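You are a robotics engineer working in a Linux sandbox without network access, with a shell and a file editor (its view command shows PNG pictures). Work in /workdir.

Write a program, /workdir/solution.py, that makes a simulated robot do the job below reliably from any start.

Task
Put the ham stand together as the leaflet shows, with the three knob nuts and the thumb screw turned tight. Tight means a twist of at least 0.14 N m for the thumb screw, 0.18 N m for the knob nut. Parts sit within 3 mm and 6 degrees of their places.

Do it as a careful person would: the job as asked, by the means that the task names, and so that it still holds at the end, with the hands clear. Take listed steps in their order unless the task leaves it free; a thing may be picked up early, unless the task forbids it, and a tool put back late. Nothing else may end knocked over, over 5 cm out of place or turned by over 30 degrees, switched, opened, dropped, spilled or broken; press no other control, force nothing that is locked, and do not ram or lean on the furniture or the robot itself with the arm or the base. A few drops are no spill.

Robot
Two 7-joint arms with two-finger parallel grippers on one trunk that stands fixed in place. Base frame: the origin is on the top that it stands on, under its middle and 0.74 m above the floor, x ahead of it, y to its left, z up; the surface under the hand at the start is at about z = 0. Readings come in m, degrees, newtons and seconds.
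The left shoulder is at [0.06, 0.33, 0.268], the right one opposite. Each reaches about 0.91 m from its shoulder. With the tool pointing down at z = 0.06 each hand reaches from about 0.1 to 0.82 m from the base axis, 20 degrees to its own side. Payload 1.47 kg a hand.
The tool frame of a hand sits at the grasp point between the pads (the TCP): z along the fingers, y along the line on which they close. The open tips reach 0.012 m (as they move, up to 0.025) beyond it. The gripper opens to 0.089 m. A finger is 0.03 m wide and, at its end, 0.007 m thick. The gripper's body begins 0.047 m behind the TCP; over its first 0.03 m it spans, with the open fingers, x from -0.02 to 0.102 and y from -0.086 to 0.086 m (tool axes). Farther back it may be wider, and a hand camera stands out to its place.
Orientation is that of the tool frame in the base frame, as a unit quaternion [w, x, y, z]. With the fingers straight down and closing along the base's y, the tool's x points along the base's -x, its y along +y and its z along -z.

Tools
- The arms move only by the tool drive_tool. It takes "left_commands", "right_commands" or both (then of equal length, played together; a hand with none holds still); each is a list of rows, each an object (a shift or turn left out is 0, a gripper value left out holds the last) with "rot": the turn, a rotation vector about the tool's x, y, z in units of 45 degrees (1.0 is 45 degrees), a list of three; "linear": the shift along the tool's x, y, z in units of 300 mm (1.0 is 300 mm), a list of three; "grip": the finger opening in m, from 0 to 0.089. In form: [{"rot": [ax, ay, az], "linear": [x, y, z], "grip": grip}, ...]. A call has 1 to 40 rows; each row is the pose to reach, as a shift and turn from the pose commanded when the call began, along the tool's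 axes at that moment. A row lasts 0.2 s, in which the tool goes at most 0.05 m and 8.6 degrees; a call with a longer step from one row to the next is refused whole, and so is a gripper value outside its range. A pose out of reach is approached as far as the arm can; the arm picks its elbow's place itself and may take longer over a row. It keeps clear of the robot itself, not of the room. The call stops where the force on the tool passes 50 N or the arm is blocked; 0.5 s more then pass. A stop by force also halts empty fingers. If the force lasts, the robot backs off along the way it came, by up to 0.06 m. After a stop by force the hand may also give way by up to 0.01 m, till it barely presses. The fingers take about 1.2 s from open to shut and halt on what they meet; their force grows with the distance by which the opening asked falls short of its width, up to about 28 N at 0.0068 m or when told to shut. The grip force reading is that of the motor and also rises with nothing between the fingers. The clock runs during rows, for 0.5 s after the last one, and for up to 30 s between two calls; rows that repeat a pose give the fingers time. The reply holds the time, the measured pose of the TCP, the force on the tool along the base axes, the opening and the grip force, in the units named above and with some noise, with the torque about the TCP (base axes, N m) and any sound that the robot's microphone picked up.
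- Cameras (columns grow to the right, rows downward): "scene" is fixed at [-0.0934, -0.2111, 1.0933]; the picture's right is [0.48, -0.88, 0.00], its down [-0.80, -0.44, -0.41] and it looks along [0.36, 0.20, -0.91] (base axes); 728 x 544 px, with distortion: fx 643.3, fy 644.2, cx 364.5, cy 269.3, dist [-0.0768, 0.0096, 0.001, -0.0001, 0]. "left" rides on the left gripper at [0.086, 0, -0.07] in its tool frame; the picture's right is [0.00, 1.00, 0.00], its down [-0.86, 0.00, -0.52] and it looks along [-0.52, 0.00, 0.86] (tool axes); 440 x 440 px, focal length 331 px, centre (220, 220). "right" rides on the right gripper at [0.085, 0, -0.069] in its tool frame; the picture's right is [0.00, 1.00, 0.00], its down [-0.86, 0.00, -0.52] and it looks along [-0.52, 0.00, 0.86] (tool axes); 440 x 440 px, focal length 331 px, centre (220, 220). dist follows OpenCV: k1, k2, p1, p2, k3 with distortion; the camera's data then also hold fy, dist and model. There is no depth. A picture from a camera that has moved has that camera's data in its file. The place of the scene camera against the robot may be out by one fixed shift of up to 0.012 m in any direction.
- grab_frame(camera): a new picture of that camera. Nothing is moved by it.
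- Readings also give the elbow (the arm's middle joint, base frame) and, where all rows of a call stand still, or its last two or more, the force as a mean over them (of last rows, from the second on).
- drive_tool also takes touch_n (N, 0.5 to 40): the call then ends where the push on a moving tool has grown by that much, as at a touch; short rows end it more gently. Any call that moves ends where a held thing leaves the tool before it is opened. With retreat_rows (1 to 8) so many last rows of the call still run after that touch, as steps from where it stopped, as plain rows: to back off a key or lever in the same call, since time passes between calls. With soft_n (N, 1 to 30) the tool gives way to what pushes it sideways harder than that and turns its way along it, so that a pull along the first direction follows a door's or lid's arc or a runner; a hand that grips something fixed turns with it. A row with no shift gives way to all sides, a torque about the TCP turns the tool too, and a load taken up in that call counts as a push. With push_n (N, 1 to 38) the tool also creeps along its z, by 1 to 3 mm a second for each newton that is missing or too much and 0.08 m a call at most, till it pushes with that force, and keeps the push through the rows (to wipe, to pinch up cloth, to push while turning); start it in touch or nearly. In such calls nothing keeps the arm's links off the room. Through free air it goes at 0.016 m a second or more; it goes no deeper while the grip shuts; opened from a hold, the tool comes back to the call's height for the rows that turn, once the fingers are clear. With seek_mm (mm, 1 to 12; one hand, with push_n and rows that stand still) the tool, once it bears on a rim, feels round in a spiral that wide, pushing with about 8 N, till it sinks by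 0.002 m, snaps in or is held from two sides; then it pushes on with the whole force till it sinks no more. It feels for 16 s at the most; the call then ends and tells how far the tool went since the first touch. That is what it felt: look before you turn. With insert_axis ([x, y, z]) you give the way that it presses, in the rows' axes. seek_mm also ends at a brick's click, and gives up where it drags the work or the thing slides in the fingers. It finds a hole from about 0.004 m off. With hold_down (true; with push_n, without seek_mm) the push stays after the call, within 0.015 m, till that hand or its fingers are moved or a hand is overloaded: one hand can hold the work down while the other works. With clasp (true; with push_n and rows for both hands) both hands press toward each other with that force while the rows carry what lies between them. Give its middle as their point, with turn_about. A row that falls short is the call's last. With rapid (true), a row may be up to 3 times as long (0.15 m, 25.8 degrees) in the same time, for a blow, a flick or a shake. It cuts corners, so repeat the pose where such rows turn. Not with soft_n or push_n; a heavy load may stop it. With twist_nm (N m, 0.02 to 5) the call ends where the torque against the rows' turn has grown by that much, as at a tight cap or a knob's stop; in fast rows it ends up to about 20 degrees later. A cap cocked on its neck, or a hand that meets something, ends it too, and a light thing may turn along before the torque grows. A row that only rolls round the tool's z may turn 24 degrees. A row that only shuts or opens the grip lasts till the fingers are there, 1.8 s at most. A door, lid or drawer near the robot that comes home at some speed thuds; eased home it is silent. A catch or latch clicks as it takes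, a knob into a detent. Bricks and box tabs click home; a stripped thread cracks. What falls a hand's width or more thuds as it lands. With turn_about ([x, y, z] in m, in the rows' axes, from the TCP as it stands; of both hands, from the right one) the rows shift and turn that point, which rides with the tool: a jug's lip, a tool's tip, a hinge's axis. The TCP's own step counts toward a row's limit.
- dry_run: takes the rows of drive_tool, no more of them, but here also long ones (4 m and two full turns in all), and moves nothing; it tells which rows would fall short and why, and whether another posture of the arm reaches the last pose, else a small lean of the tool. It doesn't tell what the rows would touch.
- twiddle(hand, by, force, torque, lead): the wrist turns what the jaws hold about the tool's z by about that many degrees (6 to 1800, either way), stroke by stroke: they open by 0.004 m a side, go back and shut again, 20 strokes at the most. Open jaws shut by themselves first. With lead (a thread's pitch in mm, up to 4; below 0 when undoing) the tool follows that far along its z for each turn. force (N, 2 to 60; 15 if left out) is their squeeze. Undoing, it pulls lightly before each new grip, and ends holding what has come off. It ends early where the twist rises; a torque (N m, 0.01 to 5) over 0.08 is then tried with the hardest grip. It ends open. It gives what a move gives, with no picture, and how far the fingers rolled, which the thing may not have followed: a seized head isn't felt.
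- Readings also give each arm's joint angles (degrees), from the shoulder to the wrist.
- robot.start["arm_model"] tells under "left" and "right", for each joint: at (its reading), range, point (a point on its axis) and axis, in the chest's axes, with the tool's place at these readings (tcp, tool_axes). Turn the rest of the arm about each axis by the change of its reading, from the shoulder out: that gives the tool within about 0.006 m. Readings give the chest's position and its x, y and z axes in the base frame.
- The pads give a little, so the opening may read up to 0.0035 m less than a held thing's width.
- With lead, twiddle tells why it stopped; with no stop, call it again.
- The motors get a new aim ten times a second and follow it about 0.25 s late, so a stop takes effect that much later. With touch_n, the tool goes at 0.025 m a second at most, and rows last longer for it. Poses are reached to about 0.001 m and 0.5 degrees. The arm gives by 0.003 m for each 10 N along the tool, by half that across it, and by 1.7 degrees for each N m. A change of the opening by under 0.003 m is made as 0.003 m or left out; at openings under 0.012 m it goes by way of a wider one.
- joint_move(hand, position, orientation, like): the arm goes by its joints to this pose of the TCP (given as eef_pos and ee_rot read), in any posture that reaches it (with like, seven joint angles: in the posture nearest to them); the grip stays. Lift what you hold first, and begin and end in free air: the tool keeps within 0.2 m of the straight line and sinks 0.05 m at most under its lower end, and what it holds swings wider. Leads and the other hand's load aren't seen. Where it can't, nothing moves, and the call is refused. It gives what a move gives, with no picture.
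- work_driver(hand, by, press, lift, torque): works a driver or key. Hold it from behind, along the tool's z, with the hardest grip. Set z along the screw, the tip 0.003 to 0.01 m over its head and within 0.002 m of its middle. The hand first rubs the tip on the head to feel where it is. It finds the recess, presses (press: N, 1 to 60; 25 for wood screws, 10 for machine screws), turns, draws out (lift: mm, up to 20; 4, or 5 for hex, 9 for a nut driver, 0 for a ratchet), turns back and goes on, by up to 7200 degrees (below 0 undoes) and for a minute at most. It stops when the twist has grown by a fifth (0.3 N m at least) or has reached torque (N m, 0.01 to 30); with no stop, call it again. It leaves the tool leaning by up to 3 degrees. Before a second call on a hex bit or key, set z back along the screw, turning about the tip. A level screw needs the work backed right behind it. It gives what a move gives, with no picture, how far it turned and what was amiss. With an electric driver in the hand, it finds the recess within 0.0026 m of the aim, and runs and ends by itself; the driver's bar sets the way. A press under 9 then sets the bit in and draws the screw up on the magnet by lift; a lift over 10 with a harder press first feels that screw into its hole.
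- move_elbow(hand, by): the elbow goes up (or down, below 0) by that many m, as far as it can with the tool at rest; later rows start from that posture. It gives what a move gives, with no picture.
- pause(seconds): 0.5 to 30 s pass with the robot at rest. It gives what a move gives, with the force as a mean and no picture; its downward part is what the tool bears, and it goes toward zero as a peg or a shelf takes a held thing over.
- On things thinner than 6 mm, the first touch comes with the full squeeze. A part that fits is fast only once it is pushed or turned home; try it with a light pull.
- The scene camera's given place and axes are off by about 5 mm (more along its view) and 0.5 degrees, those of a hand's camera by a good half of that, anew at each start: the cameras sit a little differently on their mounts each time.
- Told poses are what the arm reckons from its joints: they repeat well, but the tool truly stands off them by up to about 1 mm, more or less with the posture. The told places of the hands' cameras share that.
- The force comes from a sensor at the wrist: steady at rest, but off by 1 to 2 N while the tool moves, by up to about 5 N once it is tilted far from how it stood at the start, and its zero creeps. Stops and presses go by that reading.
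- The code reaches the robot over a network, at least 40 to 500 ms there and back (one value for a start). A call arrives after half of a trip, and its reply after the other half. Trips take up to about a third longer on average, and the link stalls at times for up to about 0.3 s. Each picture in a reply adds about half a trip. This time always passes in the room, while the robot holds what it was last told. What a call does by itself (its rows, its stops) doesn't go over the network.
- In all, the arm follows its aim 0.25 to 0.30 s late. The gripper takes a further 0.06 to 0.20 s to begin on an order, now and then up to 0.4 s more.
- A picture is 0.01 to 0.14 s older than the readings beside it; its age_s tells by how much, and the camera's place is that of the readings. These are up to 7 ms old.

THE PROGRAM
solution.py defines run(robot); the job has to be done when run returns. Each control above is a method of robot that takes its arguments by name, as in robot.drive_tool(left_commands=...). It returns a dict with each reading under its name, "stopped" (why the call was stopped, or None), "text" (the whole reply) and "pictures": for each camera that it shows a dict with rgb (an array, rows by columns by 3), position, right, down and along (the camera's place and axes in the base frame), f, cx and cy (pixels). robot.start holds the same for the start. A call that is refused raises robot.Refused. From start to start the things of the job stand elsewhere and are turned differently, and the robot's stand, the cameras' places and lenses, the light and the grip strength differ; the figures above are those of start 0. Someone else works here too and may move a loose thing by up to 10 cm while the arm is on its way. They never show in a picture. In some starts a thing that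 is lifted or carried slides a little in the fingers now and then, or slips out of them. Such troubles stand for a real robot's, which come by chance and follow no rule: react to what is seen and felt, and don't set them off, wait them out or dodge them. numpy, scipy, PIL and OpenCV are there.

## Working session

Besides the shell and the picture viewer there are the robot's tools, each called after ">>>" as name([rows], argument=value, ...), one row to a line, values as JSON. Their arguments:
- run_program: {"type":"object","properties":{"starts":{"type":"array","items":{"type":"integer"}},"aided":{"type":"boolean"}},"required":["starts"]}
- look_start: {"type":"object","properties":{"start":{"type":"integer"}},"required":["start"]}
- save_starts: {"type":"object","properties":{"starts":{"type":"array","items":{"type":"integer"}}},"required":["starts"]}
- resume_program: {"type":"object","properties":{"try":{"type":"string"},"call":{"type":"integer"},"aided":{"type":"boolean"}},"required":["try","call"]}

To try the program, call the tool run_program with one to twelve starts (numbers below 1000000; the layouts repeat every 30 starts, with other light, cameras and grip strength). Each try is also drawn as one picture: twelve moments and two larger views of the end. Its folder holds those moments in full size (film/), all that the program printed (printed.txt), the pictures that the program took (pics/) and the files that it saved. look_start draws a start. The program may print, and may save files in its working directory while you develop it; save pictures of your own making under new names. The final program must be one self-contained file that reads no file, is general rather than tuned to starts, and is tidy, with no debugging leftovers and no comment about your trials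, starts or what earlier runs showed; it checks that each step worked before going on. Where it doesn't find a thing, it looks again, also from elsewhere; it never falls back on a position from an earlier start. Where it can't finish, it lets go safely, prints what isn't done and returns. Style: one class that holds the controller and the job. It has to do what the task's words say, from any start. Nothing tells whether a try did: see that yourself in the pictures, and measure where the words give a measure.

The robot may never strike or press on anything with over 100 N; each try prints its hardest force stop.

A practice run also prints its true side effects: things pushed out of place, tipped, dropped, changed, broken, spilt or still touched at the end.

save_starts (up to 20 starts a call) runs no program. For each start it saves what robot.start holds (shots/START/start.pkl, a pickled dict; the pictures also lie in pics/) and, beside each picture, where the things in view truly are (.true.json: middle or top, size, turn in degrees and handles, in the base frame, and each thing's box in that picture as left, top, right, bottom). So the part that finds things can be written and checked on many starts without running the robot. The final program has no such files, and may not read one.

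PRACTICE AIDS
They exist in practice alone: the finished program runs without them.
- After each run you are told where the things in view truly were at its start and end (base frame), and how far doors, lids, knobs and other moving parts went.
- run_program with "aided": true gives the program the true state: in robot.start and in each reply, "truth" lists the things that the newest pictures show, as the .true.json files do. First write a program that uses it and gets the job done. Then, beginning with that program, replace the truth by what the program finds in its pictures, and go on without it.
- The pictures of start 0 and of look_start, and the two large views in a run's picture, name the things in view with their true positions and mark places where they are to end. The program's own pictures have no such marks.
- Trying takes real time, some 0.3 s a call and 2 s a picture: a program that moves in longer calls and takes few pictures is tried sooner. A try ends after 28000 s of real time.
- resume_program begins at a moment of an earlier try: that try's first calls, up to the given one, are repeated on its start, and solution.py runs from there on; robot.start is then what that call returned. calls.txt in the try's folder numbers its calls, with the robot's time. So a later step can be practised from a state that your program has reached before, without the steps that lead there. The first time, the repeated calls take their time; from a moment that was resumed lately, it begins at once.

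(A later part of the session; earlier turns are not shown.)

```bash
cd /workdir; cat src/b_shapes.py; cat dev/sm.py dev/ed.py dev/fv.py
```

```text
# ----------------------------------------------------------------------------------------- shapes

def oblong(width, length, x=0.0, y=0.0):
    return np.array([[-1, -1], [1, -1], [1, 1], [-1, 1]]) * (width / 2, length / 2) + (x, y)


def circle(diameter, x=0.0, y=0.0, sides=12, lobe=0.0):
    angle = np.arange(sides) * 2 * np.pi / sides
    radius = diameter / 2 - lobe * np.cos(6 * angle)
    return np.c_[x + radius * np.cos(angle), y + radius * np.sin(angle)]


def level(outline, z):
    return np.c_[outline, np.full(len(outline), z)] * MM


def lofted(layers, place=EYE, seen=True, plain=True):
    """A convex solid through level outlines, each with its height.

    seen tells whether its edges show as modelled, plain whether it has the thing's main colour.
    """
    rings = np.array([moved(place, level(outline, z)) for outline, z in layers])
    ahead, up = np.roll(rings, -1, 1), np.broadcast_to(place[:3, 2], rings[:1].shape)
    sides = unit(np.cross((ahead - rings)[:-1], np.diff(rings, axis=0)))
    around = np.concatenate([-up, sides, up])
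    edges = [*zip(*(one.reshape(-1, 3) for one in (rings, ahead, around[:-1], around[1:]))),
             *zip(*(one.reshape(-1, 3) for one in (rings[:-1], rings[1:], np.roll(sides, 1, 1), sides)))]
    outlines = [*np.stack([rings[:-1], ahead[:-1], ahead[1:], rings[1:]], 2).reshape(-1, 4, 3), rings[0], rings[-1]]
    normals = [*sides.reshape(-1, 3), -up[0, 0], up[0, 0]]
    return Record(corners=np.vstack(rings), edges=edges if seen else [],
                  planes=np.array([[*normal, -normal @ outline[0]] for outline, normal in zip(outlines, normals)]),
                  faces=[(outline, normal, plain) for outline, normal in zip(outlines, normals)])


def prism(outline, low, high, top=None, place=EYE, seen=True, plain=True):
    return lofted([(outline, low), (outline if top is None else top, high)], place, seen, plain)


def mark(outline, z, facing=1):
    """The edges of a figure on a level face, such as the mouth of a hole."""
    points, normal = level(outline, z), np.array([0.0, 0.0, facing])
    return [(points[k - 1], points[k], normal, normal) for k in range(len(points))]


def holes(places, low, high):
    rims = [circle(diameter, x, y) for diameter, x, y in places]
    return [edge for rim in rims for edge in mark(rim, high) + mark(rim, low, -1)]


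def depth_outside(planes, points):
    """How far each point lies outside each convex solid (below 0: inside)."""
    flat = planes.reshape(-1, 4)
    return (points @ flat[:, :3].T + flat[:, 3]).reshape(len(points), *planes.shape[:2]).max(2)


def shape(colour, solids, marks=(), rests=((0, 0, -1),), turns=1, over=False, spacing=5.0, trim=None):
    """A thing made of convex solids, with a main colour and maybe another for its trim.

    rests are the directions that can point down when it lies loose; turns is how often it looks
    alike in one turn about its z, over whether it is the same upside down. Its edges are kept as
    samples: point, direction, the normals of the two faces, the length stood for, and whether the
    edge shows only as a contour.
    """
    most = max(len(solid.planes) for solid in solids)
    planes = np.array([np.resize(solid.planes, (most, 4)) for solid in solids])
    samples = []
    for start, end, one, other in [edge for solid in solids for edge in solid.edges] + list(marks):
        length = np.linalg.norm(end - start)
        count = max(1, round(length / (spacing * MM)))
        for along in (np.arange(count) + 0.5) / count:
            samples.append(np.r_[start + along * (end - start), unit(end - start), one, other,
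                                 length / count, one is not other and one @ other > 0.8])
    samples = np.array(samples)
    for own, other in ((samples[:, 6:9], samples[:, 9:12]), (samples[:, 9:12], samples[:, 6:9])):
        inward = unit((own * other).sum(1, keepdims=True) * own - other)
        probes = samples[:, :3] + 0.2 * MM * own + 0.4 * MM * inward
        samples[depth_outside(planes, probes).min(1) < 0, 12] = 0
    samples = samples[samples[:, 12] > 0]
    corners = np.vstack([solid.corners for solid in solids])
    middle = (corners.min(0) + corners.max(0)) / 2
    hull = ConvexHull(corners).equations
    lying = []
    for down in rests:
        face = hull[np.argmax(hull[:, :3] @ unit(np.array(down, float)))]
        across = unit(np.eye(3)[np.argmin(np.abs(face[:2]) + (0, 1e-3))])
        across = unit(across - face[:3] * (across @ face[:3]))
        pose = inverse(frame([across, np.cross(-face[:3], across), -face[:3]], middle))
        lying.append(shift(z=-moved(pose, corners)[:, 2].min()) @ pose)
    twins = [swung(turn(z=-360 * k / turns), middle, 0, flip) for flip in (0, 180)[:1 + over] for k in range(turns)]
    rings, normals, plain = zip(*[face for solid in solids for face in solid.faces])
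    return Record(colour=colour, trim=trim, solids=[solid.corners for solid in solids], planes=planes, edges=samples,
                  corners=corners, middle=middle, radius=np.linalg.norm(corners - middle, axis=1).max(),
                  rings=np.vstack(rings), ends=np.cumsum([0] + [len(ring) for ring in rings]),
                  centres=np.array([ring.mean(0) for ring in rings]), normals=np.array(normals),
                  plain=np.array(plain), rests=lying, turns=turns, twins=twins)


def pin(diameter, length, plain=True):
    """A round pin whose lower end is tapered."""
    return [prism(circle(diameter - 2.5), 0, 2, circle(diameter), seen=False, plain=plain),
            prism(circle(diameter), 2, length, plain=plain)]


ACROSS = frame([(0, 1, 0), (0, 0, 1), (1, 0, 0)], (0, 0, 0))  # outlines in y and z, drawn out along x


def hoop_shape():
    outer, inner = circle(78.2, 0, 69.5, 24), circle(70.0, 0, 69.5, 24)
    ring = [prism(np.array([outer[k - 1], outer[k], inner[k], inner[k - 1]]), -11, 11, place=ACROSS)
            for k in range(24)]
    return shape("black", ring + [prism(oblong(22, 26), 104.5, 114), prism(oblong(22, 26), 26, 34.5),
                                  prism(oblong(14, 14), 0, 26)],
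                 mark(circle(8.2), 114), [(1, 0, 0)], turns=2)


def cradle_shape():
    wing = np.array([[14.6, 26], [49.6, 58], [46.9, 61], [13.1, 30]])
    base = np.array([[-14.6, 26], [14.6, 26], [13.1, 30], [-13.1, 30]])
    sheet = [prism(part, -22, 22, place=ACROSS) for part in (wing, base, wing[::-1] * (-1, 1))]
    return shape("mirror", sheet + [prism(circle(24), 19, 26)] + pin(12, 19),
                 rests=[(0, 0, -1), (0, 1, -0.8), (1, 0, 0), (0, 0, 1)], turns=2)


def dish_shape():
    outer, inner = oblong(55.6, 109.6), oblong(51, 105)
    walls = [prism(np.array([outer[k - 1], outer[k], inner[k], inner[k - 1]]), 2, 24) for k in range(4)]
    return shape("mirror", walls + [prism(outer, 0, 2)], rests=[(0, 0, -1), (0, 0, 1), (0, 1, 0)], turns=2, spacing=7)


def knob(low, high, across, lobe=1.1, inset=2.64, bevel=1.9):
    """A six-lobed head with bevelled ends; only its round core hides what lies behind it."""
    side = circle(across, sides=36, lobe=lobe)
    end = side * (1 - inset / across)
    head = lofted([(end, low), (side, low + bevel), (side, high - bevel), (end, high)])
    head.planes = prism(circle(across - inset - 2 * lobe), low, high).planes
    return head


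STUDS = ((-135, -60), (-135, 60), (40, 0))
LEAN = shift(y=-0.095) @ turn(x=-30)
SHAPES = {
    "board": shape("wood", [prism(oblong(380, 170), 0, 26)]
                   + [prism(circle(8, x, y, 6), 26, top, seen=False)
                      for (x, y), top in zip(STUDS + ((80, 0),), (43, 43, 58, 39))],
                   mark(oblong(58.3, 112.3, -45), 26), spacing=8),
    "leaflet": shape("grey", [prism(oblong(420, 4), 0, 303, place=LEAN),
                              prism(oblong(420, 190), 0, 1, seen=False)], spacing=15),
    "rack": shape("orange", [prism(oblong(170, 60), 0, 32)], turns=2, spacing=8),
    "tray": shape("orange", [prism(oblong(200, 60), 0, 24)], mark(circle(14, 35), 24) + mark(circle(10, -70), 24),
                  spacing=8),
    "column": shape("black", [prism(oblong(50, 156), 0, 5), prism(oblong(30, 30), 5, 85)],
                    holes([(8.8, 0, -60), (8.8, 0, 60)], 0, 5) + mark(oblong(23, 23), 85) + mark(oblong(30.2, 30.2), 5),
                    [(0, 0, -1), (1, 0, 0.13), (0, 1, 0.8)], turns=2),
    "block": shape("brown", [prism(oblong(150, 50), 0, 20)], holes([(9, -50, 0), (9, -10, 0), (13, 45, 0)], 0, 20),
                   [(0, 0, -1), (0, 1, 0)], over=True),
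    "cradle": cradle_shape(),
    "arm": shape("mirror", [prism(oblong(22, 22), 0, 125)], mark(oblong(15, 15), 125) + mark(oblong(15, 15), 0, -1),
                 [(0, 0, -1), (1, 0, 0)], turns=4, over=True, spacing=4),
    "hoop": hoop_shape(),
    "dish": dish_shape(),
    "nut": shape("black", [knob(6, 19, 29.7), prism(circle(16.3), 0, 6, plain=False)], holes([(8.8, 0, 0)], 0, 19),
                 [(0, 0, -1), (0, 0, 1), (0, 1, 0)], turns=6, trim="brass"),
    "screw": shape("red", [knob(24, 38, 31.8), prism(circle(16.3), 16, 24, plain=False)] + pin(7.7, 16, plain=False),
                   rests=[(0, 0, -1), (0, 1, -0.5), (0, 1, 0), (0, 0, 1)], turns=6),
    "pole": shape("black", [prism(circle(96), 0, 85), prism(oblong(175, 60, -23), 85, 120),
                            prism(circle(40, -15), 120, 900, circle(40, -230))], spacing=50),
    "mount": shape("grey", [prism(circle(132), 0, 15), prism(circle(100), 15, 150), prism(circle(125), 150, 330),
                            prism(oblong(50, 60, -65), 15, 60)], spacing=50),
    "upper arm": shape("grey", [prism(circle(290) * (0.45, 1), 195, 345), prism(circle(160), 300, 560, circle(180, 35))],
                       spacing=50),
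    "forearm": shape("grey", [prism(oblong(500, 220, 190), 520, 900)], spacing=50),
}


def thing_at(kind, pose, sunk=0.0):
    """A thing of the room. sunk is how deep it stands in a socket."""
    return Record(kind=kind, shape=SHAPES[kind], pose=pose, sunk=sunk, lost=False)


def finger_reach(width):
    """How far the fingertips stand beyond the TCP at this opening."""
    return math.sqrt(0.055 ** 2 - (width / 2 - 0.009) ** 2) - 0.0299


def knuckle(width):
    """Where the outer knuckle's elbow is, as the tool's y and z."""
    widths = (0, 0.031, 0.089)
    return np.interp(width, widths, (0.045, 0.056, 0.077)), np.interp(width, widths, (-0.04, -0.046, -0.069))


@functools.lru_cache(maxsize=64)
def finger_shape(width):
    """Both fingers in the tool frame, with the edges that the hand's own camera sees against the room."""
    inner, tip = width / 2 / MM, finger_reach(width) / MM
    outline = np.array([[(-14, -0.2, -33), (-14, -0.2, -6)], [(-10, -0.2, -1.75), (9, -0.2, -1.75)],
                        [(14.3, 2.8, -0.7), (14.3, 5.6, -0.7)], [(15, 7.7, -16), (15, 7.7, -4)]]) + (0, inner, tip)
    seen = unit(np.array([1.0, 0.0, -1.0]))
    solids = []
    for side in (EYE, turn(z=180)):
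        solids += [prism(oblong(28, 7.6, 0, inner + 3.7), tip - 39, tip - 1.6, place=side, seen=False),
                   prism(oblong(30, 16, 0, inner + 9), tip - 48, tip - 5, oblong(18, 10, 0, inner + 6), side, seen=False),
                   prism(oblong(30, 5.5, 0, inner + 4.9), tip - 39, tip - 0.7, place=side, seen=False),
                   prism(oblong(34, 50, 0, knuckle(width)[0] / MM - 15), tip - 72, tip - 41, oblong(32, 17, 0, inner + 10.5),
                         side, seen=False)]
    marks = [(*line * (MM, side * MM, MM), seen, seen) for line in outline for side in (1, -1)]
    return shape("black", solids, marks, spacing=1.5)
# compact summary of a try: no stroke lines
import sys,re
for d in sys.argv[2:]:
    pat=sys.argv[1]; on=False; print('#####',d)
    for l in open(f'/workdir/runs/{d}/dbg.txt'):
        l=l.rstrip()
        if l.startswith('== STEP'): on=bool(re.search(pat,l))
        if not on or re.match(r'\d+ pic',l) or re.search('strokes|tighten',l): continue
        l=re.sub(r'stopped in row (\d+) \(\w+ hand\): ',r'STOP\1 ',l).replace('the force on the tool changed by as much as was asked','touch')
        l=re.sub(r"; the commanded pose.*?(\{|$)",r' \1',l); l=re.sub(r"\{'stops so far.*",'',l); l=re.sub(r"\{'\w+ hand out of reach, approached as far as the arm can': ",'SHORT ',l)
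        l=re.sub(r' T \[.*?\]','',l).replace(', ',' ').replace('drive ','').replace("'",'')
        print(l[:250])
def sub(name,*pairs):
    p=f'/workdir/src/{name}.py'; s=open(p).read()
    for a,b in zip(pairs[::2],pairs[1::2]):
        assert s.count(a)==1,(s.count(a),a)
        s=s.replace(a,b)
    open(p,'w').write(s)
def span(name,a,b,new):
    p=f'/workdir/src/{name}.py'; s=open(p).read(); assert s.count(a)==1,(s.count(a),a); i=s.index(a); j=s.index(b,i+1) if b else len(s)
    open(p,'w').write(s[:i]+new+s[j:])
# view logged fits: fv.py out-cols crop k  try:fit[:which] ...
exec(open('/workdir/dev/data.py').read()); src('a_geometry','b_shapes','c_vision','d_arms','e_job')
@functools.lru_cache(None)
def logged(t):
    d=glob.glob(f'/workdir/runs/*{t}')[-1] if not t[0]=='0' else f'/workdir/runs/{t}'
    return (d,)+pickle.load(open(d+'/fits.pkl','rb'))
@functools.lru_cache(None)
def picfile(d):
    N=[int(l.split()[0]) for l in open(d+'/dbg.txt') if l.split()[1:2]==['pic']]; P=sorted([p for p in glob.glob(d+'/pics/*.png') if '/000_' not in p],key=lambda p:int(os.path.basename(p).split('_')[0]))
    return dict(zip(N,P[-len(N):]))
def load_view(t,n):
    d,V,F=logged(t); g=V[n]; rgb=cv2.imread(picfile(d)[n])[:,:,::-1].copy()
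    return Record(n=n,rgb=rgb,light=cv2.GaussianBlur((rgb.astype(np.float32)/255)**2.2,(0,0),.6),colours=None,camera=Record(error=g['error'],table=g['table']),told=g['told'],tool=g['tool'],focal=g['focal'],centre=g['centre'],width=g['width'],
        riders=[Record(shape=finger_shape(round(g['width'],4)),pose=g['tool'])]+[thing_at(k,p) for k,p in g['held']])
def load_fit(t,i):
    f=Record(**logged(t)[2][i]); f.V=[load_view(t,n) for n in f.views]; f.things=[thing_at(k,p) for k,p in f.others]; f.thing=thing_at(f.kind,f.prior)
    if f.pivot is not None: f.V[0].riders[1]=f.thing
    return f
def show(f,pose,crop,k,extra=(),at=None):
    v=f.V[-1]; t=thing_at(f.kind,f.prior if pose is None else pose); keep=v.riders
    if f.pivot is not None: v.riders=v.riders[:1]
    im=overlay(v,[] if pose is None else [t,*extra],k,(moved(t.pose,t.shape.middle) if at is None else at,crop)); v.riders=keep; return im
if __name__=='__main__':
    cols,crop,k=map(int,sys.argv[1:4]); ims=[]
    for a in sys.argv[4:]:
        t,i,w=a.split(':'); f=load_fit(t,int(i))
        for c in w:
            im=show(f,{'p':f.prior,'n':f.near,'f':f.far,'r':None}[c],crop,k).copy(); cv2.putText(im,f'{t[4:]}:{i}{c}',(4,14),0,.45,(0,255,255)); ims.append(im)
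    tile(ims,cols)
```

```bash
cd /workdir; for s in 325 308 305 302 307; do echo "#### $s"; grep -E "== STEP|!!|-- |found" runs/029_start$s/dbg.txt | cut -c1-170 | awk '{print}' | grep -B14 -A1 "FAILED" | head -70; done
```

```text
#### 325
#### 308
-- DRAG nut [62.0, 6.0, 78.0] by [49.0, 49.0, 0.0]
!! TROUBLE no hand can reach the nut
== STEP third knob nut after call 233
!! TROUBLE no grip fits the nut
== STEP third knob nut after call 233
!! TROUBLE no grip fits the nut
== STEP third knob nut after call 233
!! TROUBLE no grip fits the nut
== STEP third knob nut after call 233
-- grasp nut right lean 63 > 30 w 0.031
!! TROUBLE the nut is not where it was
== STEP third knob nut after call 236
-- find 48 nut [53.0, 6.0, 78.0]
!! NOT FOUND
!!!! FAILED third knob nut
== STEP swivel cradle after call 254
#### 305
-- grasp nut right lean 30 > 30 w 0.031
!! TROUBLE the right hand fell short of a pose: out of reach
== STEP third knob nut after call 278
-- DRAG nut [144.0, 330.0, 10.0] by [-0.0, -70.0, 0.0]
!! TROUBLE the left hand fell short of a pose: out of reach
== STEP third knob nut after call 289
-- DRAG nut [144.0, 330.0, 10.0] by [-0.0, -70.0, 0.0]
!! TROUBLE the left hand fell short of a pose: out of reach
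== STEP third knob nut after call 293
-- DRAG nut [144.0, 330.0, 10.0] by [-0.0, -70.0, 0.0]
!! TROUBLE the left hand fell short of a pose: out of reach
== STEP third knob nut after call 295
-- DRAG nut [144.0, 330.0, 10.0] by [-0.0, -70.0, 0.0]
!! TROUBLE the right hand fell short of a pose: out of reach
!!!! FAILED third knob nut
== STEP swivel cradle after call 304
#### 302
-- grasp column left lean 0 > 0 w 0.03
-- DROP column way 7/8
!! TROUBLE slipped (on purpose)
== STEP column after call 45
-- find 6 column [283.0, 192.0, 26.0]
   found True [308.0, 224.0, 68.0] err [0.1, -0.5, -0.5] yaw-0 tilt 0/0
-- grasp column right lean 0 > 0 w 0.03
== STEP first knob nut after call 92
-- grasp nut right lean 0 > 0 w 0.031
-- DROP nut way 8/11
!! TROUBLE slipped (on purpose)
== STEP first knob nut after call 102
-- find 21 nut [223.0, 188.0, 37.0]
!! NOT FOUND
!!!! FAILED first knob nut
== STEP second knob nut after call 128
--
!! TROUBLE the dish is not where it was
== STEP drip dish after call 489
-- find 120 dish [444.0, -42.0, 7.0]
   found True [457.0, -53.0, 25.0] err [-1.5, 0.1, -3.1] yaw-32 tilt 90/90
!! TROUBLE no grip fits the dish
== STEP drip dish after call 497
!! TROUBLE no grip fits the dish
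== STEP drip dish after call 497
!! TROUBLE no grip fits the dish
== STEP drip dish after call 497
-- DRAG dish [457.0, -53.0, 25.0] by [27.0, -65.0, 0.0]
-- find 121 dish [447.0, -46.0, 25.0]
   found True [483.0, -115.0, 21.0] err [-2.3, 0.7, -6.6] yaw-67 tilt 90/90
-- DRAGGED dish [26.0, -62.0, -4.0] of [27.0, -65.0, 0.0]
!!!! FAILED drip dish
#### 307
```

```bash
cd /workdir; grep -n -i "50 N\|passed\|blocked" runs/029_start307/dbg.txt | cut -c1-330; cat src/d_arms.py
```

```text
70:   fit 3 column  0.23/0.26 L1650 NONE
789:532 1258s drive  l 15 {'push_n': 5} [340.6, 403.6, 24.5] y-59.7 F [-0.6, -1.6, 3.1] T [0.21, 0.05, 0.0] w 0.0 20.6 j [-6, -2, 166] stopped in row 7 (left hand): the force on the tool passed its limit at 50 N (the readings are from after the stop) {'stops so far': '1, the hardest at 50 N'}
790:533 1260s drive move l 5  [384.4, 422.0, 117.2] y-59.7 F [0.4, -1.3, 0.0] T [0.21, 0.05, 0.0] w 0.0 21.6 j [-15, -3, 153]  {'stops so far': '1, the hardest at 50 N'}
792:534 1263s drive travel<vantage l 12  [465.3, 447.5, 229.4] y19.7 F [0.2, -1.3, 0.3] T [0.22, 0.02, 0.0] w 0.0889 0.1 j [-9, 4, 126]  {'stops so far': '1, the hardest at 50 N'}
794:536 1267s drive travel<vantage l 14  [346.9, 243.4, 229.2] y-80.0 F [0.1, -1.5, 0.3] T [0.25, 0.02, 0.0] w 0.0889 0.1 j [-34, 8, 147]  {'stops so far': '1, the hardest at 50 N'}
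796:538 1271s drive travel<vantage l 14  [334.6, 405.0, 231.2] y20.0 F [0.4, -1.3, -0.3] T [0.23, 0.06, 0.0] w 0.0889 0.1 j [-38, 9, 149]  {'stops so far': '1, the hardest at 50 N'}
797:539 1275s drive travel<vantage l 14  [243.1, 528.0, 229.6] y120.2 F [0.4, -1.5, 0.1] T [0.26, 0.06, 0.0] w 0.0889 0.0 j [-42, 10, 152]  {'stops so far': '1, the hardest at 50 N'}
802:541 1299s drive travel<grasp l 16  [297.0, 503.7, 165.4] y6.1 F [0.3, -1.6, 0.3] T [0.25, 0.06, -0.03] w 0.0889 0.0 j [-15, -13, 142]  {'stops so far': '1, the hardest at 50 N'}
# --------------------------------------------------------------------------------- arms and grips

WIDEST = 0.089
DOWN = turn(y=180)


def arm_from(model, chest):
    axes, points = unit(np.array(model["axis"])), np.array(model["point"]) + chest
    twists = np.zeros((7, 4, 4))
    twists[:, :3, :3], twists[:, :3, 3] = np.cross(np.eye(3), axes[:, None]), np.cross(points, axes)
    return Record(at=np.array(model["at"]), limits=np.array(model["range"]), axes=axes, points=points, twists=twists,
                  home=frame(model["tool_axes"], np.array(model["tcp"]) + chest), shoulder=points[0],
                  span=np.linalg.norm(points[3] - points[1]) + np.linalg.norm(points[5] - points[3]))


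def forward(arm, joints):
    """For rows of joint angles: the tool's poses, and a point on each joint's axis with its direction."""
    angles = np.radians(joints - arm.at).T[..., None, None]
    steps = EYE + np.sin(angles) * arm.twists[:, None] + (1 - np.cos(angles)) * (arm.twists @ arm.twists)[:, None]
    chain = np.stack(list(itertools.accumulate(steps, np.matmul)), 1)
    return (chain[:, -1] @ arm.home, (chain[..., :3, :3] @ arm.points[..., None])[..., 0] + chain[..., :3, 3],
            (chain[..., :3, :3] @ arm.axes[..., None])[..., 0])


def postures(arm, poses):
    """Elbow-up joint angles for these tool poses, and how much strain each means (infinite: out of reach)."""
    wrists = poses[:, :3, 3] - 0.25 * poses[:, :3, 2] - arm.shoulder
    joints = np.tile([0.0, -20, 0, 100, 0, 80, 0], (len(poses), 1))
    joints[:, 0] = np.degrees(np.arctan2(wrists[:, 1], wrists[:, 0])) * arm.axes[0, 2]
    roll = inverse(forward(arm, joints)[0]) @ poses
    sense = arm.axes[6] @ arm.home[:3, 2]
    joints[:, 6] = sense * np.degrees(np.arctan2(roll[:, 1, 0] - roll[:, 0, 1], roll[:, 0, 0] + roll[:, 1, 1]))
    free = [0, 1, 3, 4, 5, 6]
    for _ in range(14):
        tools, points, axes = forward(arm, joints)
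        error = np.hstack([poses[:, :3, 3] - tools[:, :3, 3], 0.15 * np.cross(tools[:, :3, :3], poses[:, :3, :3], axis=1).sum(2)])
        slopes = np.dstack([np.cross(axes, tools[:, None, :3, 3] - points), 0.3 * axes])[:, free]
        step = np.linalg.solve(slopes @ slopes.transpose(0, 2, 1) + 1e-4 * np.eye(6), slopes @ error[..., None])[..., 0]
        joints[:, free] += np.degrees(step * np.minimum(1, 0.4 / (np.abs(step).max(1, keepdims=True) + 1e-9)))
    joints[:, 6] = (joints[:, 6] + 180) % 360 - 180
    slack = np.minimum(joints - arm.limits[:, 0], arm.limits[:, 1] - joints) - (15, 5, 0, 2, 15, 8, 15)
    stretch = arm.span - 0.006 - np.linalg.norm(points[:, 5] - arm.shoulder, axis=1)
    strain = np.exp(-np.abs(slack.min(1)) / 10) + np.exp(-np.abs(stretch) / 0.02) + (joints[:, 4] / 90) ** 2
    fine = (np.linalg.norm(error, axis=1) < 5e-4) & (slack.min(1) > 0) & (stretch > 0) & (joints[:, 5] > 10)
    return joints, np.where(fine, strain, np.inf)


@functools.lru_cache(maxsize=64)
def hand_balls(width, opening):
    """Balls (middle and radius, in the tool frame) that cover a hand which works between these two openings."""
    inner, tip = opening / 2 / MM, finger_reach(width) / MM
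    elbow_y, elbow_z = np.array(knuckle(opening)) / MM
    side = [(x, inner + 3.8, tip - z, 3.8) for x in (-11.5, -4, 4, 11.5) for z in (3.8, 11)]
    side += [(x, inner + 7, tip - z, 7) for x in (-9, 0, 9) for z in (18, 28, 38)]
    side += [(x, y, z, 11) for x in (-6, 6) for y, z in ((inner + 14, tip - 48), (inner + 21, tip - 60), (elbow_y, elbow_z))]
    side += [(0, (elbow_y + 35) / 2, (elbow_z - 90) / 2, 17), (0, 27, -71, 25), (0, 22, -100, 31), (0, 10, -132, 40)]
    middle = [(0, 0, -71, 25), (0, 0, -165, 50), (0, 0, -205, 50), (0, 0, -250, 52), (-42, 0, -91, 21), (-42, 0, -110, 21),
              (92, 0, -81, 21), (71, 0, -98, 11), (54, 0, -113, 11)]
    return np.vstack([side, np.array(side) * (1, -1, 1, 1), middle]) * MM


def box_distance(thing, points):
    """How far these points are from the box round a thing."""
    local = moved(inverse(thing.pose), points)
    return np.linalg.norm(local - np.clip(local, thing.shape.corners.min(0), thing.shape.corners.max(0)), axis=-1)


def clearance(arm, joints, balls, things):
    """For each posture, the least room between the arm, with these balls on its tool, and the things or the table."""
    tools, points, _ = forward(arm, joints)
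    forearm = points[:, None, 3] + np.linspace(0, 1, 7)[:, None] * (points[:, 5] - points[:, 3])[:, None]
    centres = np.concatenate([balls[:, :3] @ tools[:, :3, :3].transpose(0, 2, 1) + tools[:, None, :3, 3], forearm], 1)
    radii = np.broadcast_to(np.r_[balls[:, 3], 0.07, 0.075, 0.075, 0.07, 0.06, 0.055, 0.055], centres.shape[:2])
    room = np.minimum(centres[..., 2] - radii + 0.004, 0.04)
    for thing in things:
        boxed = box_distance(thing, centres) - radii
        near = boxed < room
        closer = depth_outside(thing.shape.planes, moved(inverse(thing.pose), centres[near])).min(1) - radii[near]
        room[near] = np.minimum(room[near], np.maximum(boxed[near], closer))
    return room.min(1)


def effort(arm, poses, balls, things, margin):
    """For each tool pose, what speaks against it: the arm's strain and a lack of room (infinite: it can't be)."""
    joints, costs = postures(arm, poses)
    reached = np.isfinite(costs)
    if reached.any():
        room = clearance(arm, joints[reached], balls, things)
        costs[reached] += np.where(room > margin, 2 * np.exp(-room.clip(margin) / 0.006), np.inf)
    return costs


def hold(point, across, width, depth, dislike=0.0):
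    """The grips that close across a point of a part, from every side; the fingertips go past it by depth."""
    point, width, across = np.array(point) * MM, width * MM, unit(np.array(across, float))
    down = unit(across * across[2] - (0, 0, 1))
    middle = frame([np.cross(across, down), across, down], point)
    return [Record(pose=middle @ turn(y=pitch) @ turn(z=roll) @ shift(z=depth * MM - finger_reach(width)), point=point,
                   width=width, dislike=dislike) for pitch in range(0, 360, 15) for roll in (0, 180)]


def holds(point, across, width, depth, shallow, dislike=0.0):
    """Grips at a depth, and shallower ones for where there is no room for those."""
    return hold(point, across, width, depth, dislike) + hold(point, across, width, shallow, dislike + 0.5)


def knob_holds(height, width):
    return [grip for across in circle(2, sides=24)[:12] for grip in holds((0, 0, height), (*across, 0), width, 5, 0)]


X, Y = (1, 0, 0), (0, 1, 0)
GRIPS = {
    "board": hold((60, 0, 35), X, 48, 5),
    "column": hold((0, 0, 70), X, 30, 13) + holds((0, 0, 70), Y, 30, 13, 4),
    "block": [grip for x in (-25, 0, 35) for grip in holds((x, 0, 11), Y, 50, 6, 0, abs(x + 25) / 200)],
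    "cradle": holds((0, 0, 28), X, 44, 6, 0) + hold((0, 0, 6), Y, 12, 3, 3.0)
    + [grip for x in (-13, 13) for y in (-1, 1) for grip in hold((x, y * 44.5, 56.2), (0, -y * 0.675, 0.738), 4, 9, 1.5)],
    "arm": [grip for z in (111, 14) for across in (X, Y) for grip in holds((0, 0, z), across, 22, 14, 3)],
    "hoop": hold((0, 0, 108), X, 22, 10) + holds((0, 0, 69.5), Y, 78, 4, -1, 1.0),
    "dish": hold((0, 0, 18), X, 55.6, 6)
    + [grip for side in (-1, 1)
       for grip in hold((side * 26.7, 0, 18), X, 2.3, 6, 0.3) + hold((0, side * 53.7, 18), Y, 2.3, 6, 2.0)],
    "nut": knob_holds(12, 31),
    "screw": knob_holds(31, 32),
}


def opening_for(width):
    return min(width + 0.016, WIDEST)


@functools.lru_cache(maxsize=None)
def grips_of(kind):
    """The grips of a kind that the open hand can slide onto."""
    def free(grip):
        balls = np.vstack([hand_balls(grip.width, opening_for(grip.width)) - (0, 0, back, 0) for back in (0, 0.015, 0.03, 0.05)])
        return (depth_outside(SHAPES[kind].planes, moved(grip.pose, balls[:, :3])).min(1) > balls[:, 3] + MM).all()
    return [grip for grip in GRIPS[kind] if free(grip)]


def squared_up(grip, tool):
    """The grip that results when the fingers close on a part from this tool pose, given in the part's frame."""
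    across = grip.pose[:3, 1]
    pose = shift(*grip.point) @ turn(*np.degrees(np.cross(tool[:3, 1], across))) @ shift(*-grip.point) @ tool
    return Record(**{**vars(grip), "pose": shift(*across * (across @ (grip.point - pose[:3, 3]))) @ pose})


def longest_run(costs, most):
    """The start and length of the longest stretch of finite costs round a circle, and the cheapest of those."""
    twice = np.r_[costs, costs]
    for length in range(most, 0, -1):
        sums = [twice[start:start + length].mean() for start in range(len(costs))]
        if np.isfinite(min(sums)):
            return int(np.argmin(sums)), length
    return 0, 0


def lean(poses):
    """How far these tool poses are from pointing straight down, in degrees."""
    return np.degrees(np.arccos(np.clip(-poses[..., 2, 2], -1, 1)))


def line(start, end, stride=0.045, swing=8.0):
    """Rows that lead straight from one pose to another."""
    distance, angle = apart(start, end)
    return between(start, end, max(1, math.ceil(distance / stride), math.ceil(angle / swing)))


def sweep(arm, start, end):
    """Rows that lead from one posture to another by the joints."""
    fine = forward(arm, np.linspace(start, end, 21))[0]
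    longest = max(max(distance / 0.044, angle / 7.8) for distance, angle in map(apart, fine, fine[1:]))
    return list(forward(arm, np.linspace(start, end, math.ceil(20 * longest + 1e-6) + 1)[1:])[0])


def raised(arm, pose, height, balls, things):
    """The pose lifted to a height, as straight as the arm's reach and the room allow; None if it can't get there."""
    rise, inward = height - pose[2, 3], unit(np.r_[arm.shoulder[:2] - pose[:2, 3], 0])
    if rise < MM:
        return pose
    best, most = None, -np.inf
    for pull, side in ((0, 0), (0.3, 0), (0.6, 0), (1, 0), (-0.5, 0), (0.3, 0.4), (0.3, -0.4)):
        slant = inward * pull + np.cross(inward, (0, 0, side)) + (0, 0, 1)
        way = np.array([shift(*slant * up) @ pose for up in np.linspace(0, rise, 7)])
        joints, strain = postures(arm, way)
        if np.isfinite(strain[-1]):
            room = clearance(arm, joints, balls, things)
            if room.min() > min(room[0], 0.01) - MM:
                return way[-1]
            if room.min() > most:
                best, most = way[-1], room.min()
    return best


def route(arm, start, goal, balls, things, margin):
    """The rows of the best way between two poses: up, over by the joints, and down. There are none if it lacks room."""
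    best, least = [], np.inf
    for height in sorted({0.0, start[2, 3], goal[2, 3], *np.arange(0.12, 0.56, 0.04)}):
        first, last = (raised(arm, pose, height, balls, things) for pose in (start, goal))
        if first is None or last is None:
            continue
        poses = [start, *line(start, first), *sweep(arm, *postures(arm, np.array([first, last]))[0]), *line(last, goal)]
        rows = [row for before, row in zip(poses, poses[1:]) if not np.allclose(row, before, atol=1e-4)] or [goal]
        if len(rows) > least:
            break
        fine = np.array([start, *[pose for pair in zip([start, *rows], rows) for pose in between(*pair, 2)]])
        room = clearance(arm, postures(arm, fine)[0], balls, things)
        gone = np.r_[0, np.cumsum(np.linalg.norm(np.diff(fine[:, :3, 3], axis=0), axis=1))]
        wanted = np.minimum(0.025, np.minimum(room[0] + 0.15 * gone, room[-1] + 0.15 * (gone[-1] - gone)) - 0.002)
        cost = len(rows) + 3000 * max(0.0, (wanted - room).max())
        if cost < least and (room > np.minimum(wanted - 0.002, margin)).all():
            best, least = rows, cost
    return best
```

```bash
cd /workdir; grep -E "== STEP|!!|-- |found|END" runs/029_start325/dbg.txt | cut -c1-150 | tail -62 | grep -v "== STEP"; echo; grep -E "== STEP|!!|-- |found|END|hoop" runs/029_start312/dbg.txt | cut -c1-150 | sed -n '/STEP hoop/,/STEP thumb/p' | head -60
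```

```text
-- find 52 block [290.0, 68.0, 26.0]
   found True [336.0, 48.0, 36.0] err [0.2, 0.0, -0.0] yaw1 tilt 0/0
-- grasp block right lean 0 > 0 w 0.05
-- grasp nut left lean 30 > 60 w 0.031
-- grasp nut left lean 45 > 45 w 0.031
-- DROP nut way 19/22
!! TROUBLE slipped (on purpose)
-- find 70 nut [281.0, 118.0, 54.0]
   found True [350.0, 152.0, 36.0] err [-0.2, 0.1, -0.5] yaw0 tilt 0/0
-- grasp nut right lean 0 > 0 w 0.031
-- grasp cradle left lean 0 > 0 w 0.044
-- DROP cradle way 2/11
!! TROUBLE slipped (on purpose)
-- find 83 cradle [307.0, -111.0, 79.0]
   found True [303.0, -142.0, 53.0] err [-0.1, 1.0, -1.6] yaw1 tilt 0/0
-- grasp cradle left lean 0 > 0 w 0.044
-- DROP cradle way 7/9
!! TROUBLE slipped (on purpose)
-- find 92 cradle [297.0, 25.0, 27.0]
   found True [287.0, 80.0, 56.0] err [-0.0, 1.4, -0.5] yaw0 tilt 180/180
-- grasp cradle left lean 45 > 45 w 0.012
!! TROUBLE the cradle slipped out of the fingers
-- find 96 cradle [287.0, 79.0, 87.0]
   found True [289.0, 78.0, 56.0] err [-0.5, 1.1, -0.5] yaw-0 tilt 180/180
-- grasp cradle left lean 45 > 45 w 0.012
!! TROUBLE the cradle is not seen in the fingers
-- find 100 cradle [289.0, 78.0, 93.0]
   found True [288.0, 89.0, 65.0] err [0.3, 0.5, 0.3] yaw-0 tilt 153/154
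-- grasp cradle right lean 33 > 30 w 0.012
!! TROUBLE the fingers did not get hold of the cradle
-- find 103 cradle [290.0, 77.0, 94.0]
   found True [289.0, 82.0, 63.0] err [0.2, -0.5, -1.1] yaw-0 tilt 158/158
!! TROUBLE the cradle is hemmed in
-- grasp cradle left lean 23 > 45 w 0.012
!! TROUBLE the cradle is not seen in the fingers
-- find 107 cradle [293.0, 72.0, 96.0]
   found True [291.0, 56.0, 56.0] err [-0.8, 0.2, -0.5] yaw-1 tilt 180/180
-- grasp cradle left lean 60 > 30 w 0.012
!! TROUBLE the fingers did not get hold of the cradle
-- find 110 cradle [292.0, 56.0, 87.0]
   found True [290.0, 65.0, 56.0] err [-0.6, 0.3, -0.5] yaw-0 tilt 180/180
-- grasp cradle right lean 45 > 45 w 0.012
!! TROUBLE the cradle is not seen in the fingers
-- find 114 cradle [291.0, 64.0, 94.0]
   found True [289.0, 77.0, 56.0] err [-0.4, 0.6, -0.5] yaw0 tilt 180/180
-- grasp cradle left lean 30 > 60 w 0.012
    s.say('-- grasp',part.kind,plan.hand,'lean %.0f > %.0f'%(lean(part.pose@plan.grip.pose),lean(plan.pose@plan.grip.pose)),'w',plan.grip.width); supe
END 1298.5 wall 1868

== STEP hoop after call 408
-- grasp hoop left lean 0 > 1 w 0.022
   fit 117 hoop  0.91/0.91 L321 [0.1, 0.1, -0.0] 0.4d err [-0.3, -0.0, -0.2] yaw0 tilt 0/0
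   fit 118 hoop  0.92/0.93 L396 [0.0, -0.5, 0.0] 0.1d err [-0.3, -0.5, -0.2] yaw0 tilt 0/0
-- DROP hoop hover
!! TROUBLE slipped (on purpose)
== STEP hoop after call 420
   fit 121 hoop  0.19/0.18 L1184 NONE
   misfit hoop [-0.7, 0.2, 0.0] -0.9 False
   fit 124 hoop  0.23/0.25 L2091 NONE
   misfit hoop [-0.6, 0.1, 0.0] -1.2 False
-- find 125 hoop [283.0, 284.0, 129.0]
   found True [247.0, 184.0, 37.0] err [0.2, -0.5, 0.0] yaw78 tilt 90/90
-- DRAG hoop [247.0, 184.0, 37.0] by [-65.0, -27.0, 0.0]
-- find 126 hoop [254.0, 240.0, 37.0]
   found True [192.0, 139.0, 37.0] err [4.3, -23.9, 0.3] yaw46 tilt 90/90
-- DRAGGED hoop [-55.0, -44.0, 0.0] of [-65.0, -27.0, 0.0]
-- grasp hoop right lean 0 > 0 w 0.078
   fit 127 hoop  0.68/0.69 L1062 [0.3, -0.0, -0.1] 1.2d err [4.6, -23.9, 0.2] yaw44 tilt 90/90
   fit 128 hoop  0.66/0.66 L1306 [-0.3, 0.3, -0.2] 0.5d err [4.3, -23.6, -0.0] yaw59 tilt 90/90
   fit 129 hoop held 0.66/0.66 L1780 [0.0, -0.0, 0.0] 0.2d err [-15.2, -18.6, -0.1] yaw-10 tilt 90/90
== STEP hoop after call 470
-- grasp hoop left lean 30 > 60 w 0.078
   fit 130 hoop  0.59/0.60 L1272 [0.3, 0.7, -0.0] 0.5d err [-15.6, -18.1, -0.0] yaw-8 tilt 90/90
   fit 131 hoop  0.57/0.57 L1619 [-1.0, -0.2, 0.1] 1.9d err [-16.6, -18.2, 0.0] yaw-16 tilt 90/90
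   fit 132 hoop held 0.71/0.72 L1922 [0.1, 0.1, 0.2] 0.3d err [-4.3, 0.4, -23.8] yaw0 tilt 0/160
   fit 134 hoop held 0.70/0.70 L1922 [0.1, 0.0, -0.0] 0.3d err [-4.4, 0.4, -23.8] yaw-0 tilt 0/159
!! TROUBLE the board is not where it was
== STEP hoop after call 502
-- find 137 board [283.0, 150.0, 1.0]
   found True [227.0, 133.0, 29.0] err [-0.1, -1.0, 0.0] yaw-0 tilt 0/0
   fit 140 hoop  0.27/0.32 L1565 NONE
   misfit hoop [0.2, -1.0, 0.1] 0.8 False
   fit 143 hoop  0.25/0.24 L2419 NONE
   misfit hoop [0.5, -1.2, 0.2] 1.2 False
-- find 144 hoop [211.0, 266.0, 129.0]
   found True [361.0, 351.0, 11.0] err [0.2, -0.7, -0.0] yaw45 tilt 90/90
-- grasp hoop left lean 0 > 0 w 0.078
   fit 145 hoop  0.64/0.64 L1232 [0.1, 0.1, -0.0] 0.1d err [0.4, -0.6, -0.0] yaw32 tilt 90/90
   fit 146 hoop  0.65/0.65 L1530 [-0.1, 0.2, 0.0] 0.1d err [0.2, -0.4, 0.0] yaw13 tilt 90/90
   fit 147 hoop held 0.74/0.74 L1865 [-0.1, 0.1, -0.2] 0.1d err [0.7, 0.5, -0.6] yaw8 tilt 90/90
== STEP hoop after call 537
-- grasp hoop left lean 30 > 60 w 0.078
   fit 148 hoop  0.72/0.73 L1280 [-0.4, -0.1, -0.1] 0.1d err [-0.1, 0.5, 0.0] yaw18 tilt 90/90
   fit 149 hoop  0.70/0.71 L1608 [0.4, 0.0, -0.0] 0.1d err [0.3, 0.6, -0.0] yaw4 tilt 90/90
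   fit 150 hoop held 0.83/0.83 L1921 [0.1, 0.0, -0.1] 0.5d err [0.4, 0.0, -0.3] yaw-0 tilt 1/1
   fit 152 hoop held 0.81/0.81 L1921 [-0.0, -0.0, -0.0] 0.0d err [-0.1, 0.8, -0.1] yaw-0 tilt 1/1
!! TROUBLE the hoop did not go in
== STEP hoop after call 555
   fit 154 hoop held 0.77/0.77 L1922 [-0.3, -0.5, 0.0] 0.2d err [1.0, 1.1, -0.4] yaw6 tilt 90/90
END 1299.7 wall 1973
```

```bash
cd /workdir; cat dev/ff.sh; cat dev/data.py | head -60; ls dev/dr*.py; head -30 dev/dr7.py
```

```text
#!/bin/bash
cd /workdir; export OMP_NUM_THREADS=1 OPENBLAS_NUM_THREADS=1
timeout 570 python3 dev/fake.py "list(${1:-range(30)})[::2]" > tmp/f0.txt 2>&1 &
timeout 570 python3 dev/fake.py "list(${1:-range(30)})[1::2]" > tmp/f1.txt 2>&1; wait
cat tmp/f0.txt tmp/f1.txt | grep -v "put together" | uniq -c | sed 's/^ *1 //; s/[a-z]*:[lr]0\(w[0-9]*\)\?>0\(\/[lr]\(158\|75\|68\)\)\? *//g' | cut -c1-200
import pickle,glob,json,sys,time,os
def src(*names):
    for n in names: exec(compile(open(f'/workdir/src/{n}.py').read(),f'/workdir/src/{n}.py','exec'),globals())
KIND={'ham stand board':'board','column':'column','square arm':'arm','hoop':'hoop','cradle block':'block','swivel cradle':'cradle','drip dish':'dish','knob nut':'nut','thumb screw':'screw','leaflet':'leaflet'}
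SURVEYS=sorted(glob.glob('/workdir/runs/009_*')+[d for d in glob.glob('/workdir/runs/011_*') if not d.endswith('start0')]+glob.glob('/workdir/runs/012_*'),key=lambda d:int(d.split('start')[1])%30)
def survey(d):
    log=pickle.load(open(d+'/log.pkl','rb')); pics=[]; T={}
    for n,kw,o in log[:14]:
        for t in o.get('truth',[]): T[(t['name'],tuple(t['centre']))]=t
        if n=='grab_frame' and kw['camera']!='scene': pics.append((kw['camera'],o['pictures'][kw['camera']]))
    return log[0][2],pics,list(T.values())
def truepose(t):
    return shift(t['centre'][0],t['centre'][1],t['foot_top_z'][0])@turn(z=t['yaw'])
def quatpose(p,q): 
    T=shift(*p); T[:3,:3]=Rotation.from_quat(list(q[1:])+list(q[:1])).as_matrix(); return T
def views_of(d,upto=14):
    log=pickle.load(open(d+'/log.pkl','rb')); st=log[0][2]; cams={h:Record(error=np.eye(4),table=None,mount=inverse(quatpose(st[h+'_eef_pos'],st[h+'_ee_rot']))@picture_pose(st['pictures'][h]) if h in st['pictures'] else None) for h in HANDS}
    for c in cams.values():
        if c.mount is None: c.mount=shift(.086,0,-.07)@turn(-24.39,-24.37,87.55)
    pass; V=[]; T={}
    for i,(n,kw,o) in enumerate(log[:upto]):
        if 'left_eef_pos' in o: last=o
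        for t in o.get('truth',[]): T[(t['name'],tuple(t['centre']))]=t
        if n=='grab_frame' and kw['camera']!='scene':
            h=kw['camera']; v=new_view(o['pictures'][h],cams[h],last[h+'_eef_pos'],last[h+'_width']); v.hand=h; v.call=i; v.truth=o.get('truth'); V.append(v)
    for h in HANDS:
        if any(v.hand==h for v in V): cams[h].table=table_light([v for v in V if v.hand==h][:8])
    for v in V: v.colours=colour_shares(v)
    return V,cams,list(T.values())
def overlay(v,things,k=2,crop=None,gamma=True):
    im=v.rgb[:,:,::-1]; im=(np.sqrt(im/255.)*255).astype(np.uint8) if gamma else im.copy()
    im=cv2.resize(im,None,fx=k,fy=k,interpolation=cv2.INTER_CUBIC)
    for t in things:
        s=edge_samples(v,t,[o for o in things+v.riders if o is not t],3)
        if s:
            for q in projected(v,s.points)[0]: cv2.circle(im,tuple(np.round(((q+.5)*k-.5)*16).astype(int)),14,(255,0,255),-1,cv2.LINE_AA,4)
    if crop is not None:
        c=np.clip(projected(v,crop[0])[0],crop[1]/2,440-crop[1]/2); a=((c-crop[1]/2)*k).astype(int); im=im[a[1]:a[1]+crop[1]*k,a[0]:a[0]+crop[1]*k]
    return im
def tile(ims,cols,out='/workdir/tmp/a.png'):
    ims=list(ims)+[ims[0]*0]*(-len(ims)%cols)
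    cv2.imwrite(out,np.vstack([np.hstack(ims[i:i+cols]) for i in range(0,len(ims),cols)]))
dev/dr.py
dev/dr2.py
dev/dr3.py
dev/dr4.py
dev/dr5.py
dev/dr6.py
dev/dr7.py
exec(open("/workdir/dev/dr3.py").read().split("\nif __name__")[0])
C=finds('022_*'); ims=[]
COL=dict(green=(0,160,0),black=(0,0,0),grey=(200,200,200),wood=(140,190,240),orange=(0,120,255),brown=(30,50,120),red=(0,0,255),brass=(0,255,255))
for j in map(int,sys.argv[1:]):
    c=load_find(C[j])
    for v in c.V[:3]:
        x,y=np.round(projected(v,np.array(c.T['centre']))[0]).astype(int); R=int(45*max(1,SHAPES[c.kind].radius/.03))
        cl=evidence(v,SHAPES[c.kind],c.things,c.outline)
        a=v.rgb[...,::-1]; b=sum(v.colours[k][...,None]*np.array(COL[k]) for k in COL).astype(np.uint8); e=np.dstack([(1-cl[...,3])*120,cl[...,0].clip(0,1)*255,(-cl[...,0]).clip(0,2)*127]).astype(np.uint8)
        for im in(a,b,e):
            im=cv2.copyMakeBorder(np.ascontiguousarray(im),400,400,400,400,0)[y+400-R:y+400+R,x+400-R:x+400+R]; im=cv2.resize(im,(170,170),interpolation=cv2.INTER_NEAREST); cv2.putText(im,str(j),(3,12),0,.4,(255,255,255)); ims.append(im)
tile(ims,9)
```

```bash
cd /workdir; cat dev/dr3.py; cat dev/dr4.py | head -40; cat dev/dr6.py | head -30
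```

```text
# candidates of the general search for each logged find
exec(open("/workdir/dev/dr.py").read().split("\nif __name__")[0])
def wrong(c,pose):
    sh=SHAPES[c.kind]; d=1000*math.dist(moved(pose,sh.middle),c.T['centre']); tl=math.degrees(math.acos(np.clip(pose[2,2],-1,1)))
    dt=min(abs(tl-c.T['tilt']),abs(180-tl-c.T['tilt']) if c.kind in('arm','block') else 999); return d,dt
if __name__=='__main__':
  C=finds()
  for j in eval(sys.argv[1]):
    c=C[j]
    if c.kind=='board' or not c.T: continue
    load_find(c); model=SHAPES[c.kind]; t0=time.time()
    clues=[evidence(v,model.colour,c.things,c.outline) for v in c.V]
    spots=likely_spots(model,c.V,clues,min(model.middle[2],.02)+np.array([0,.025,.05]))
    ds=[1000*math.dist(s,c.T['centre']) for s in spots]; k=int(np.argmin(ds))
    M=tumbled_matches(model,spots[k],c.V,clues); t1=time.time(); R=[]
    for m in M:
        g=thing_at(c.kind,m.pose); f=fitted(g,c.V,c.things,spread(3,3,3,4,4,4),shift(*moved(m.pose,model.middle))); m2=matched(model,[f.pose],.002,c.V,clues)[0]
        R.append((f.support,f.length,m2.share,m2.area,*wrong(c,f.pose)))
    R=np.array(R); sc=R[:,2]*R[:,3]/R[:,3].max()+2*(R[:,0]-.5)*R[:,1]/R[:,1].max(); o=np.argsort(-sc); good=(R[:,4]<3.5)&(R[:,5]<5)
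    f=lambda i:'#%d %.2f s%.2f L%.0f sh%.2f A%.0f d%.1f t%.0f'%(i,sc[i],*R[i])
    print(j,c.kind,c.T['tilt'],len(c.V),'spot',k,'%.0f'%ds[k],'%.0f+%.0fs'%(t1-t0,time.time()-t1),'OK ' if good[o[0]] else 'BAD',f(o[0]),'|',next((f(i) for i in o if good[i]!=good[o[0]]),''),flush=True)
exec(open("/workdir/dev/dr.py").read().split("\nif __name__")[0])
C=finds(); ims=[]
for j in map(int,sys.argv[1:]):
    c=load_find(C[j]); model=SHAPES[c.kind]
    clues=[evidence(v,model.colour,c.things,c.outline) for v in c.V]
    spots=likely_spots(model,c.V,clues,min(model.middle[2],.02)+np.array([0,.025,.05]))
    for v,cl in list(zip(c.V,clues))[:2]:
        im=overlay(v,[],1).copy(); e=np.dstack([(1-cl[...,2])*120,np.clip(cl[...,0],0,1)*255,np.clip(-cl[...,0],0,1)*120]).astype(np.uint8)
        for k,s in enumerate(spots):
            p=projected(v,s)[0].astype(int); cv2.putText(im,str(k),(p[0]-4,p[1]+4),0,.5,(0,0,255),2)
        ims+=[cv2.resize(x,(330,330)) for x in (im,e)]
tile(ims,4)
exec(open("/workdir/dev/dr3.py").read().split("\nif __name__")[0])
C=finds(sys.argv[2] if len(sys.argv)>2 else '022_*')
for j in eval(sys.argv[1]):
    if j>=len(C): break
    c=C[j]
    if c.kind=='board' or not c.T: continue
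    load_find(c); t0=time.time()
    r=searched(c.kind,c.V,c.things,c.outline,[c.prior]); F=searched.fits; out=[]
    W=[wrong(c,f.pose) for f in F]
    good=[f for f,w in zip(F,W) if w[0]<3.5 and w[1]<6]; bad=[(f,w) for f,w in zip(F,W) if not(w[0]<3.5 and w[1]<6)]
    d=lambda f:'m%.2f s%.2f sh%.2f L%.0f'%(f.merit,f.support,f.share,f.length); key=lambda f:f.merit
    b=max(bad,key=lambda p:key(p[0]),default=None)
    print(j,c.kind,c.T and c.T['tilt'],len(c.V),'%.0fs'%(time.time()-t0),'OK ' if any(r is g for g in good) else 'none' if r is None else 'BAD',d(max(good,key=key)) if good else '-','|',b and d(b[0])+' d%.0f t%.0f'%b[1],flush=True)
```

```bash
cd /workdir; cat dev/dr.py; cat dev/dr5.py
```

```text
# all find records
exec(open('/workdir/dev/fv.py').read().split("if __name__")[0])
NAME={v:k for k,v in KIND.items()}
def finds(pat='020_*'):
    out=[]
    for d in sorted(glob.glob('/workdir/runs/'+pat)):
        t=os.path.basename(d)
        if not os.path.exists(d+'/fits.pkl'): continue
        _,V,F=logged(t)
        for i,f in enumerate(F):
            if f.get('find') and 'last' in f:
                ns=[n for n in V if f['first']<n<=f['last']][:3]
                if not ns: continue
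                T=[x for n in ns for x in V[n]['truth'] if KIND.get(x['name'])==f['kind']]
                oth=[moved(p,SHAPES[k].middle) for k,p in f['others'] if k==f['kind']]
                T=[x for x in T if all(math.dist(x['centre'],o)>.014 for o in oth)]
                out.append(Record(run=t,i=i,ns=ns,T=T[-1] if T else None,ok='pose' in f,**{k:f[k] for k in('kind','prior','others','outline')},pose=f.get('pose')))
    return out
def load_find(c):
    c.V=[load_view(c.run,n) for n in c.ns]
    tb=[g['table'] for g in logged(c.run)[1].values()]
    for v in c.V: v.colours=colour_shares(v)
    c.things=[thing_at(k,p) for k,p in c.others]
    return c
if __name__=='__main__':
    for j,c in enumerate(finds(os.environ.get('RUN','022_*'))):
        T=c.T; print(j,c.run[9:],c.i,c.kind,len(c.ns),'OK ' if c.ok else 'BAD',T and ([round(a*1000) for a in T['centre']],T['yaw'],T['tilt']), '%.1f'%(1000*math.dist(moved(c.pose,SHAPES[c.kind].middle),T['centre'])) if c.ok and T else '')
    print(T)
exec(open("/workdir/dev/dr3.py").read().split("\nif __name__")[0])
C=finds(sys.argv[2] if len(sys.argv)>2 else '020_*')
for j in eval(sys.argv[1]):
    if j>=len(C): break
    c=C[j]
    if c.kind=='board': continue
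    load_find(c); t0=time.time()
    r=searched(c.kind,c.V,c.things,c.outline,[]); F=searched.fits; out=[]
    W=[wrong(c,f.pose) if c.T else (999,0) for f in F]
    good=[f for f,w in zip(F,W) if w[0]<3.5 and w[1]<5]; bad=[(f,w) for f,w in zip(F,W) if not(w[0]<3.5 and w[1]<5)]
    d=lambda f:'s%.2f sh%.2f L%.0f'%(f.support,f.share,f.length); key=lambda f:f.support+.5*f.share
    b=max(bad,key=lambda p:key(p[0]),default=None)
    print(j,c.kind,c.T and c.T['tilt'],len(c.V),'%.0fs'%(time.time()-t0),'OK ' if any(r is g for g in good) else 'none' if r is None else 'BAD',d(max(good,key=key)) if good else '-','|',b and d(b[0])+' d%.0f t%.0f'%b[1],flush=True)
```

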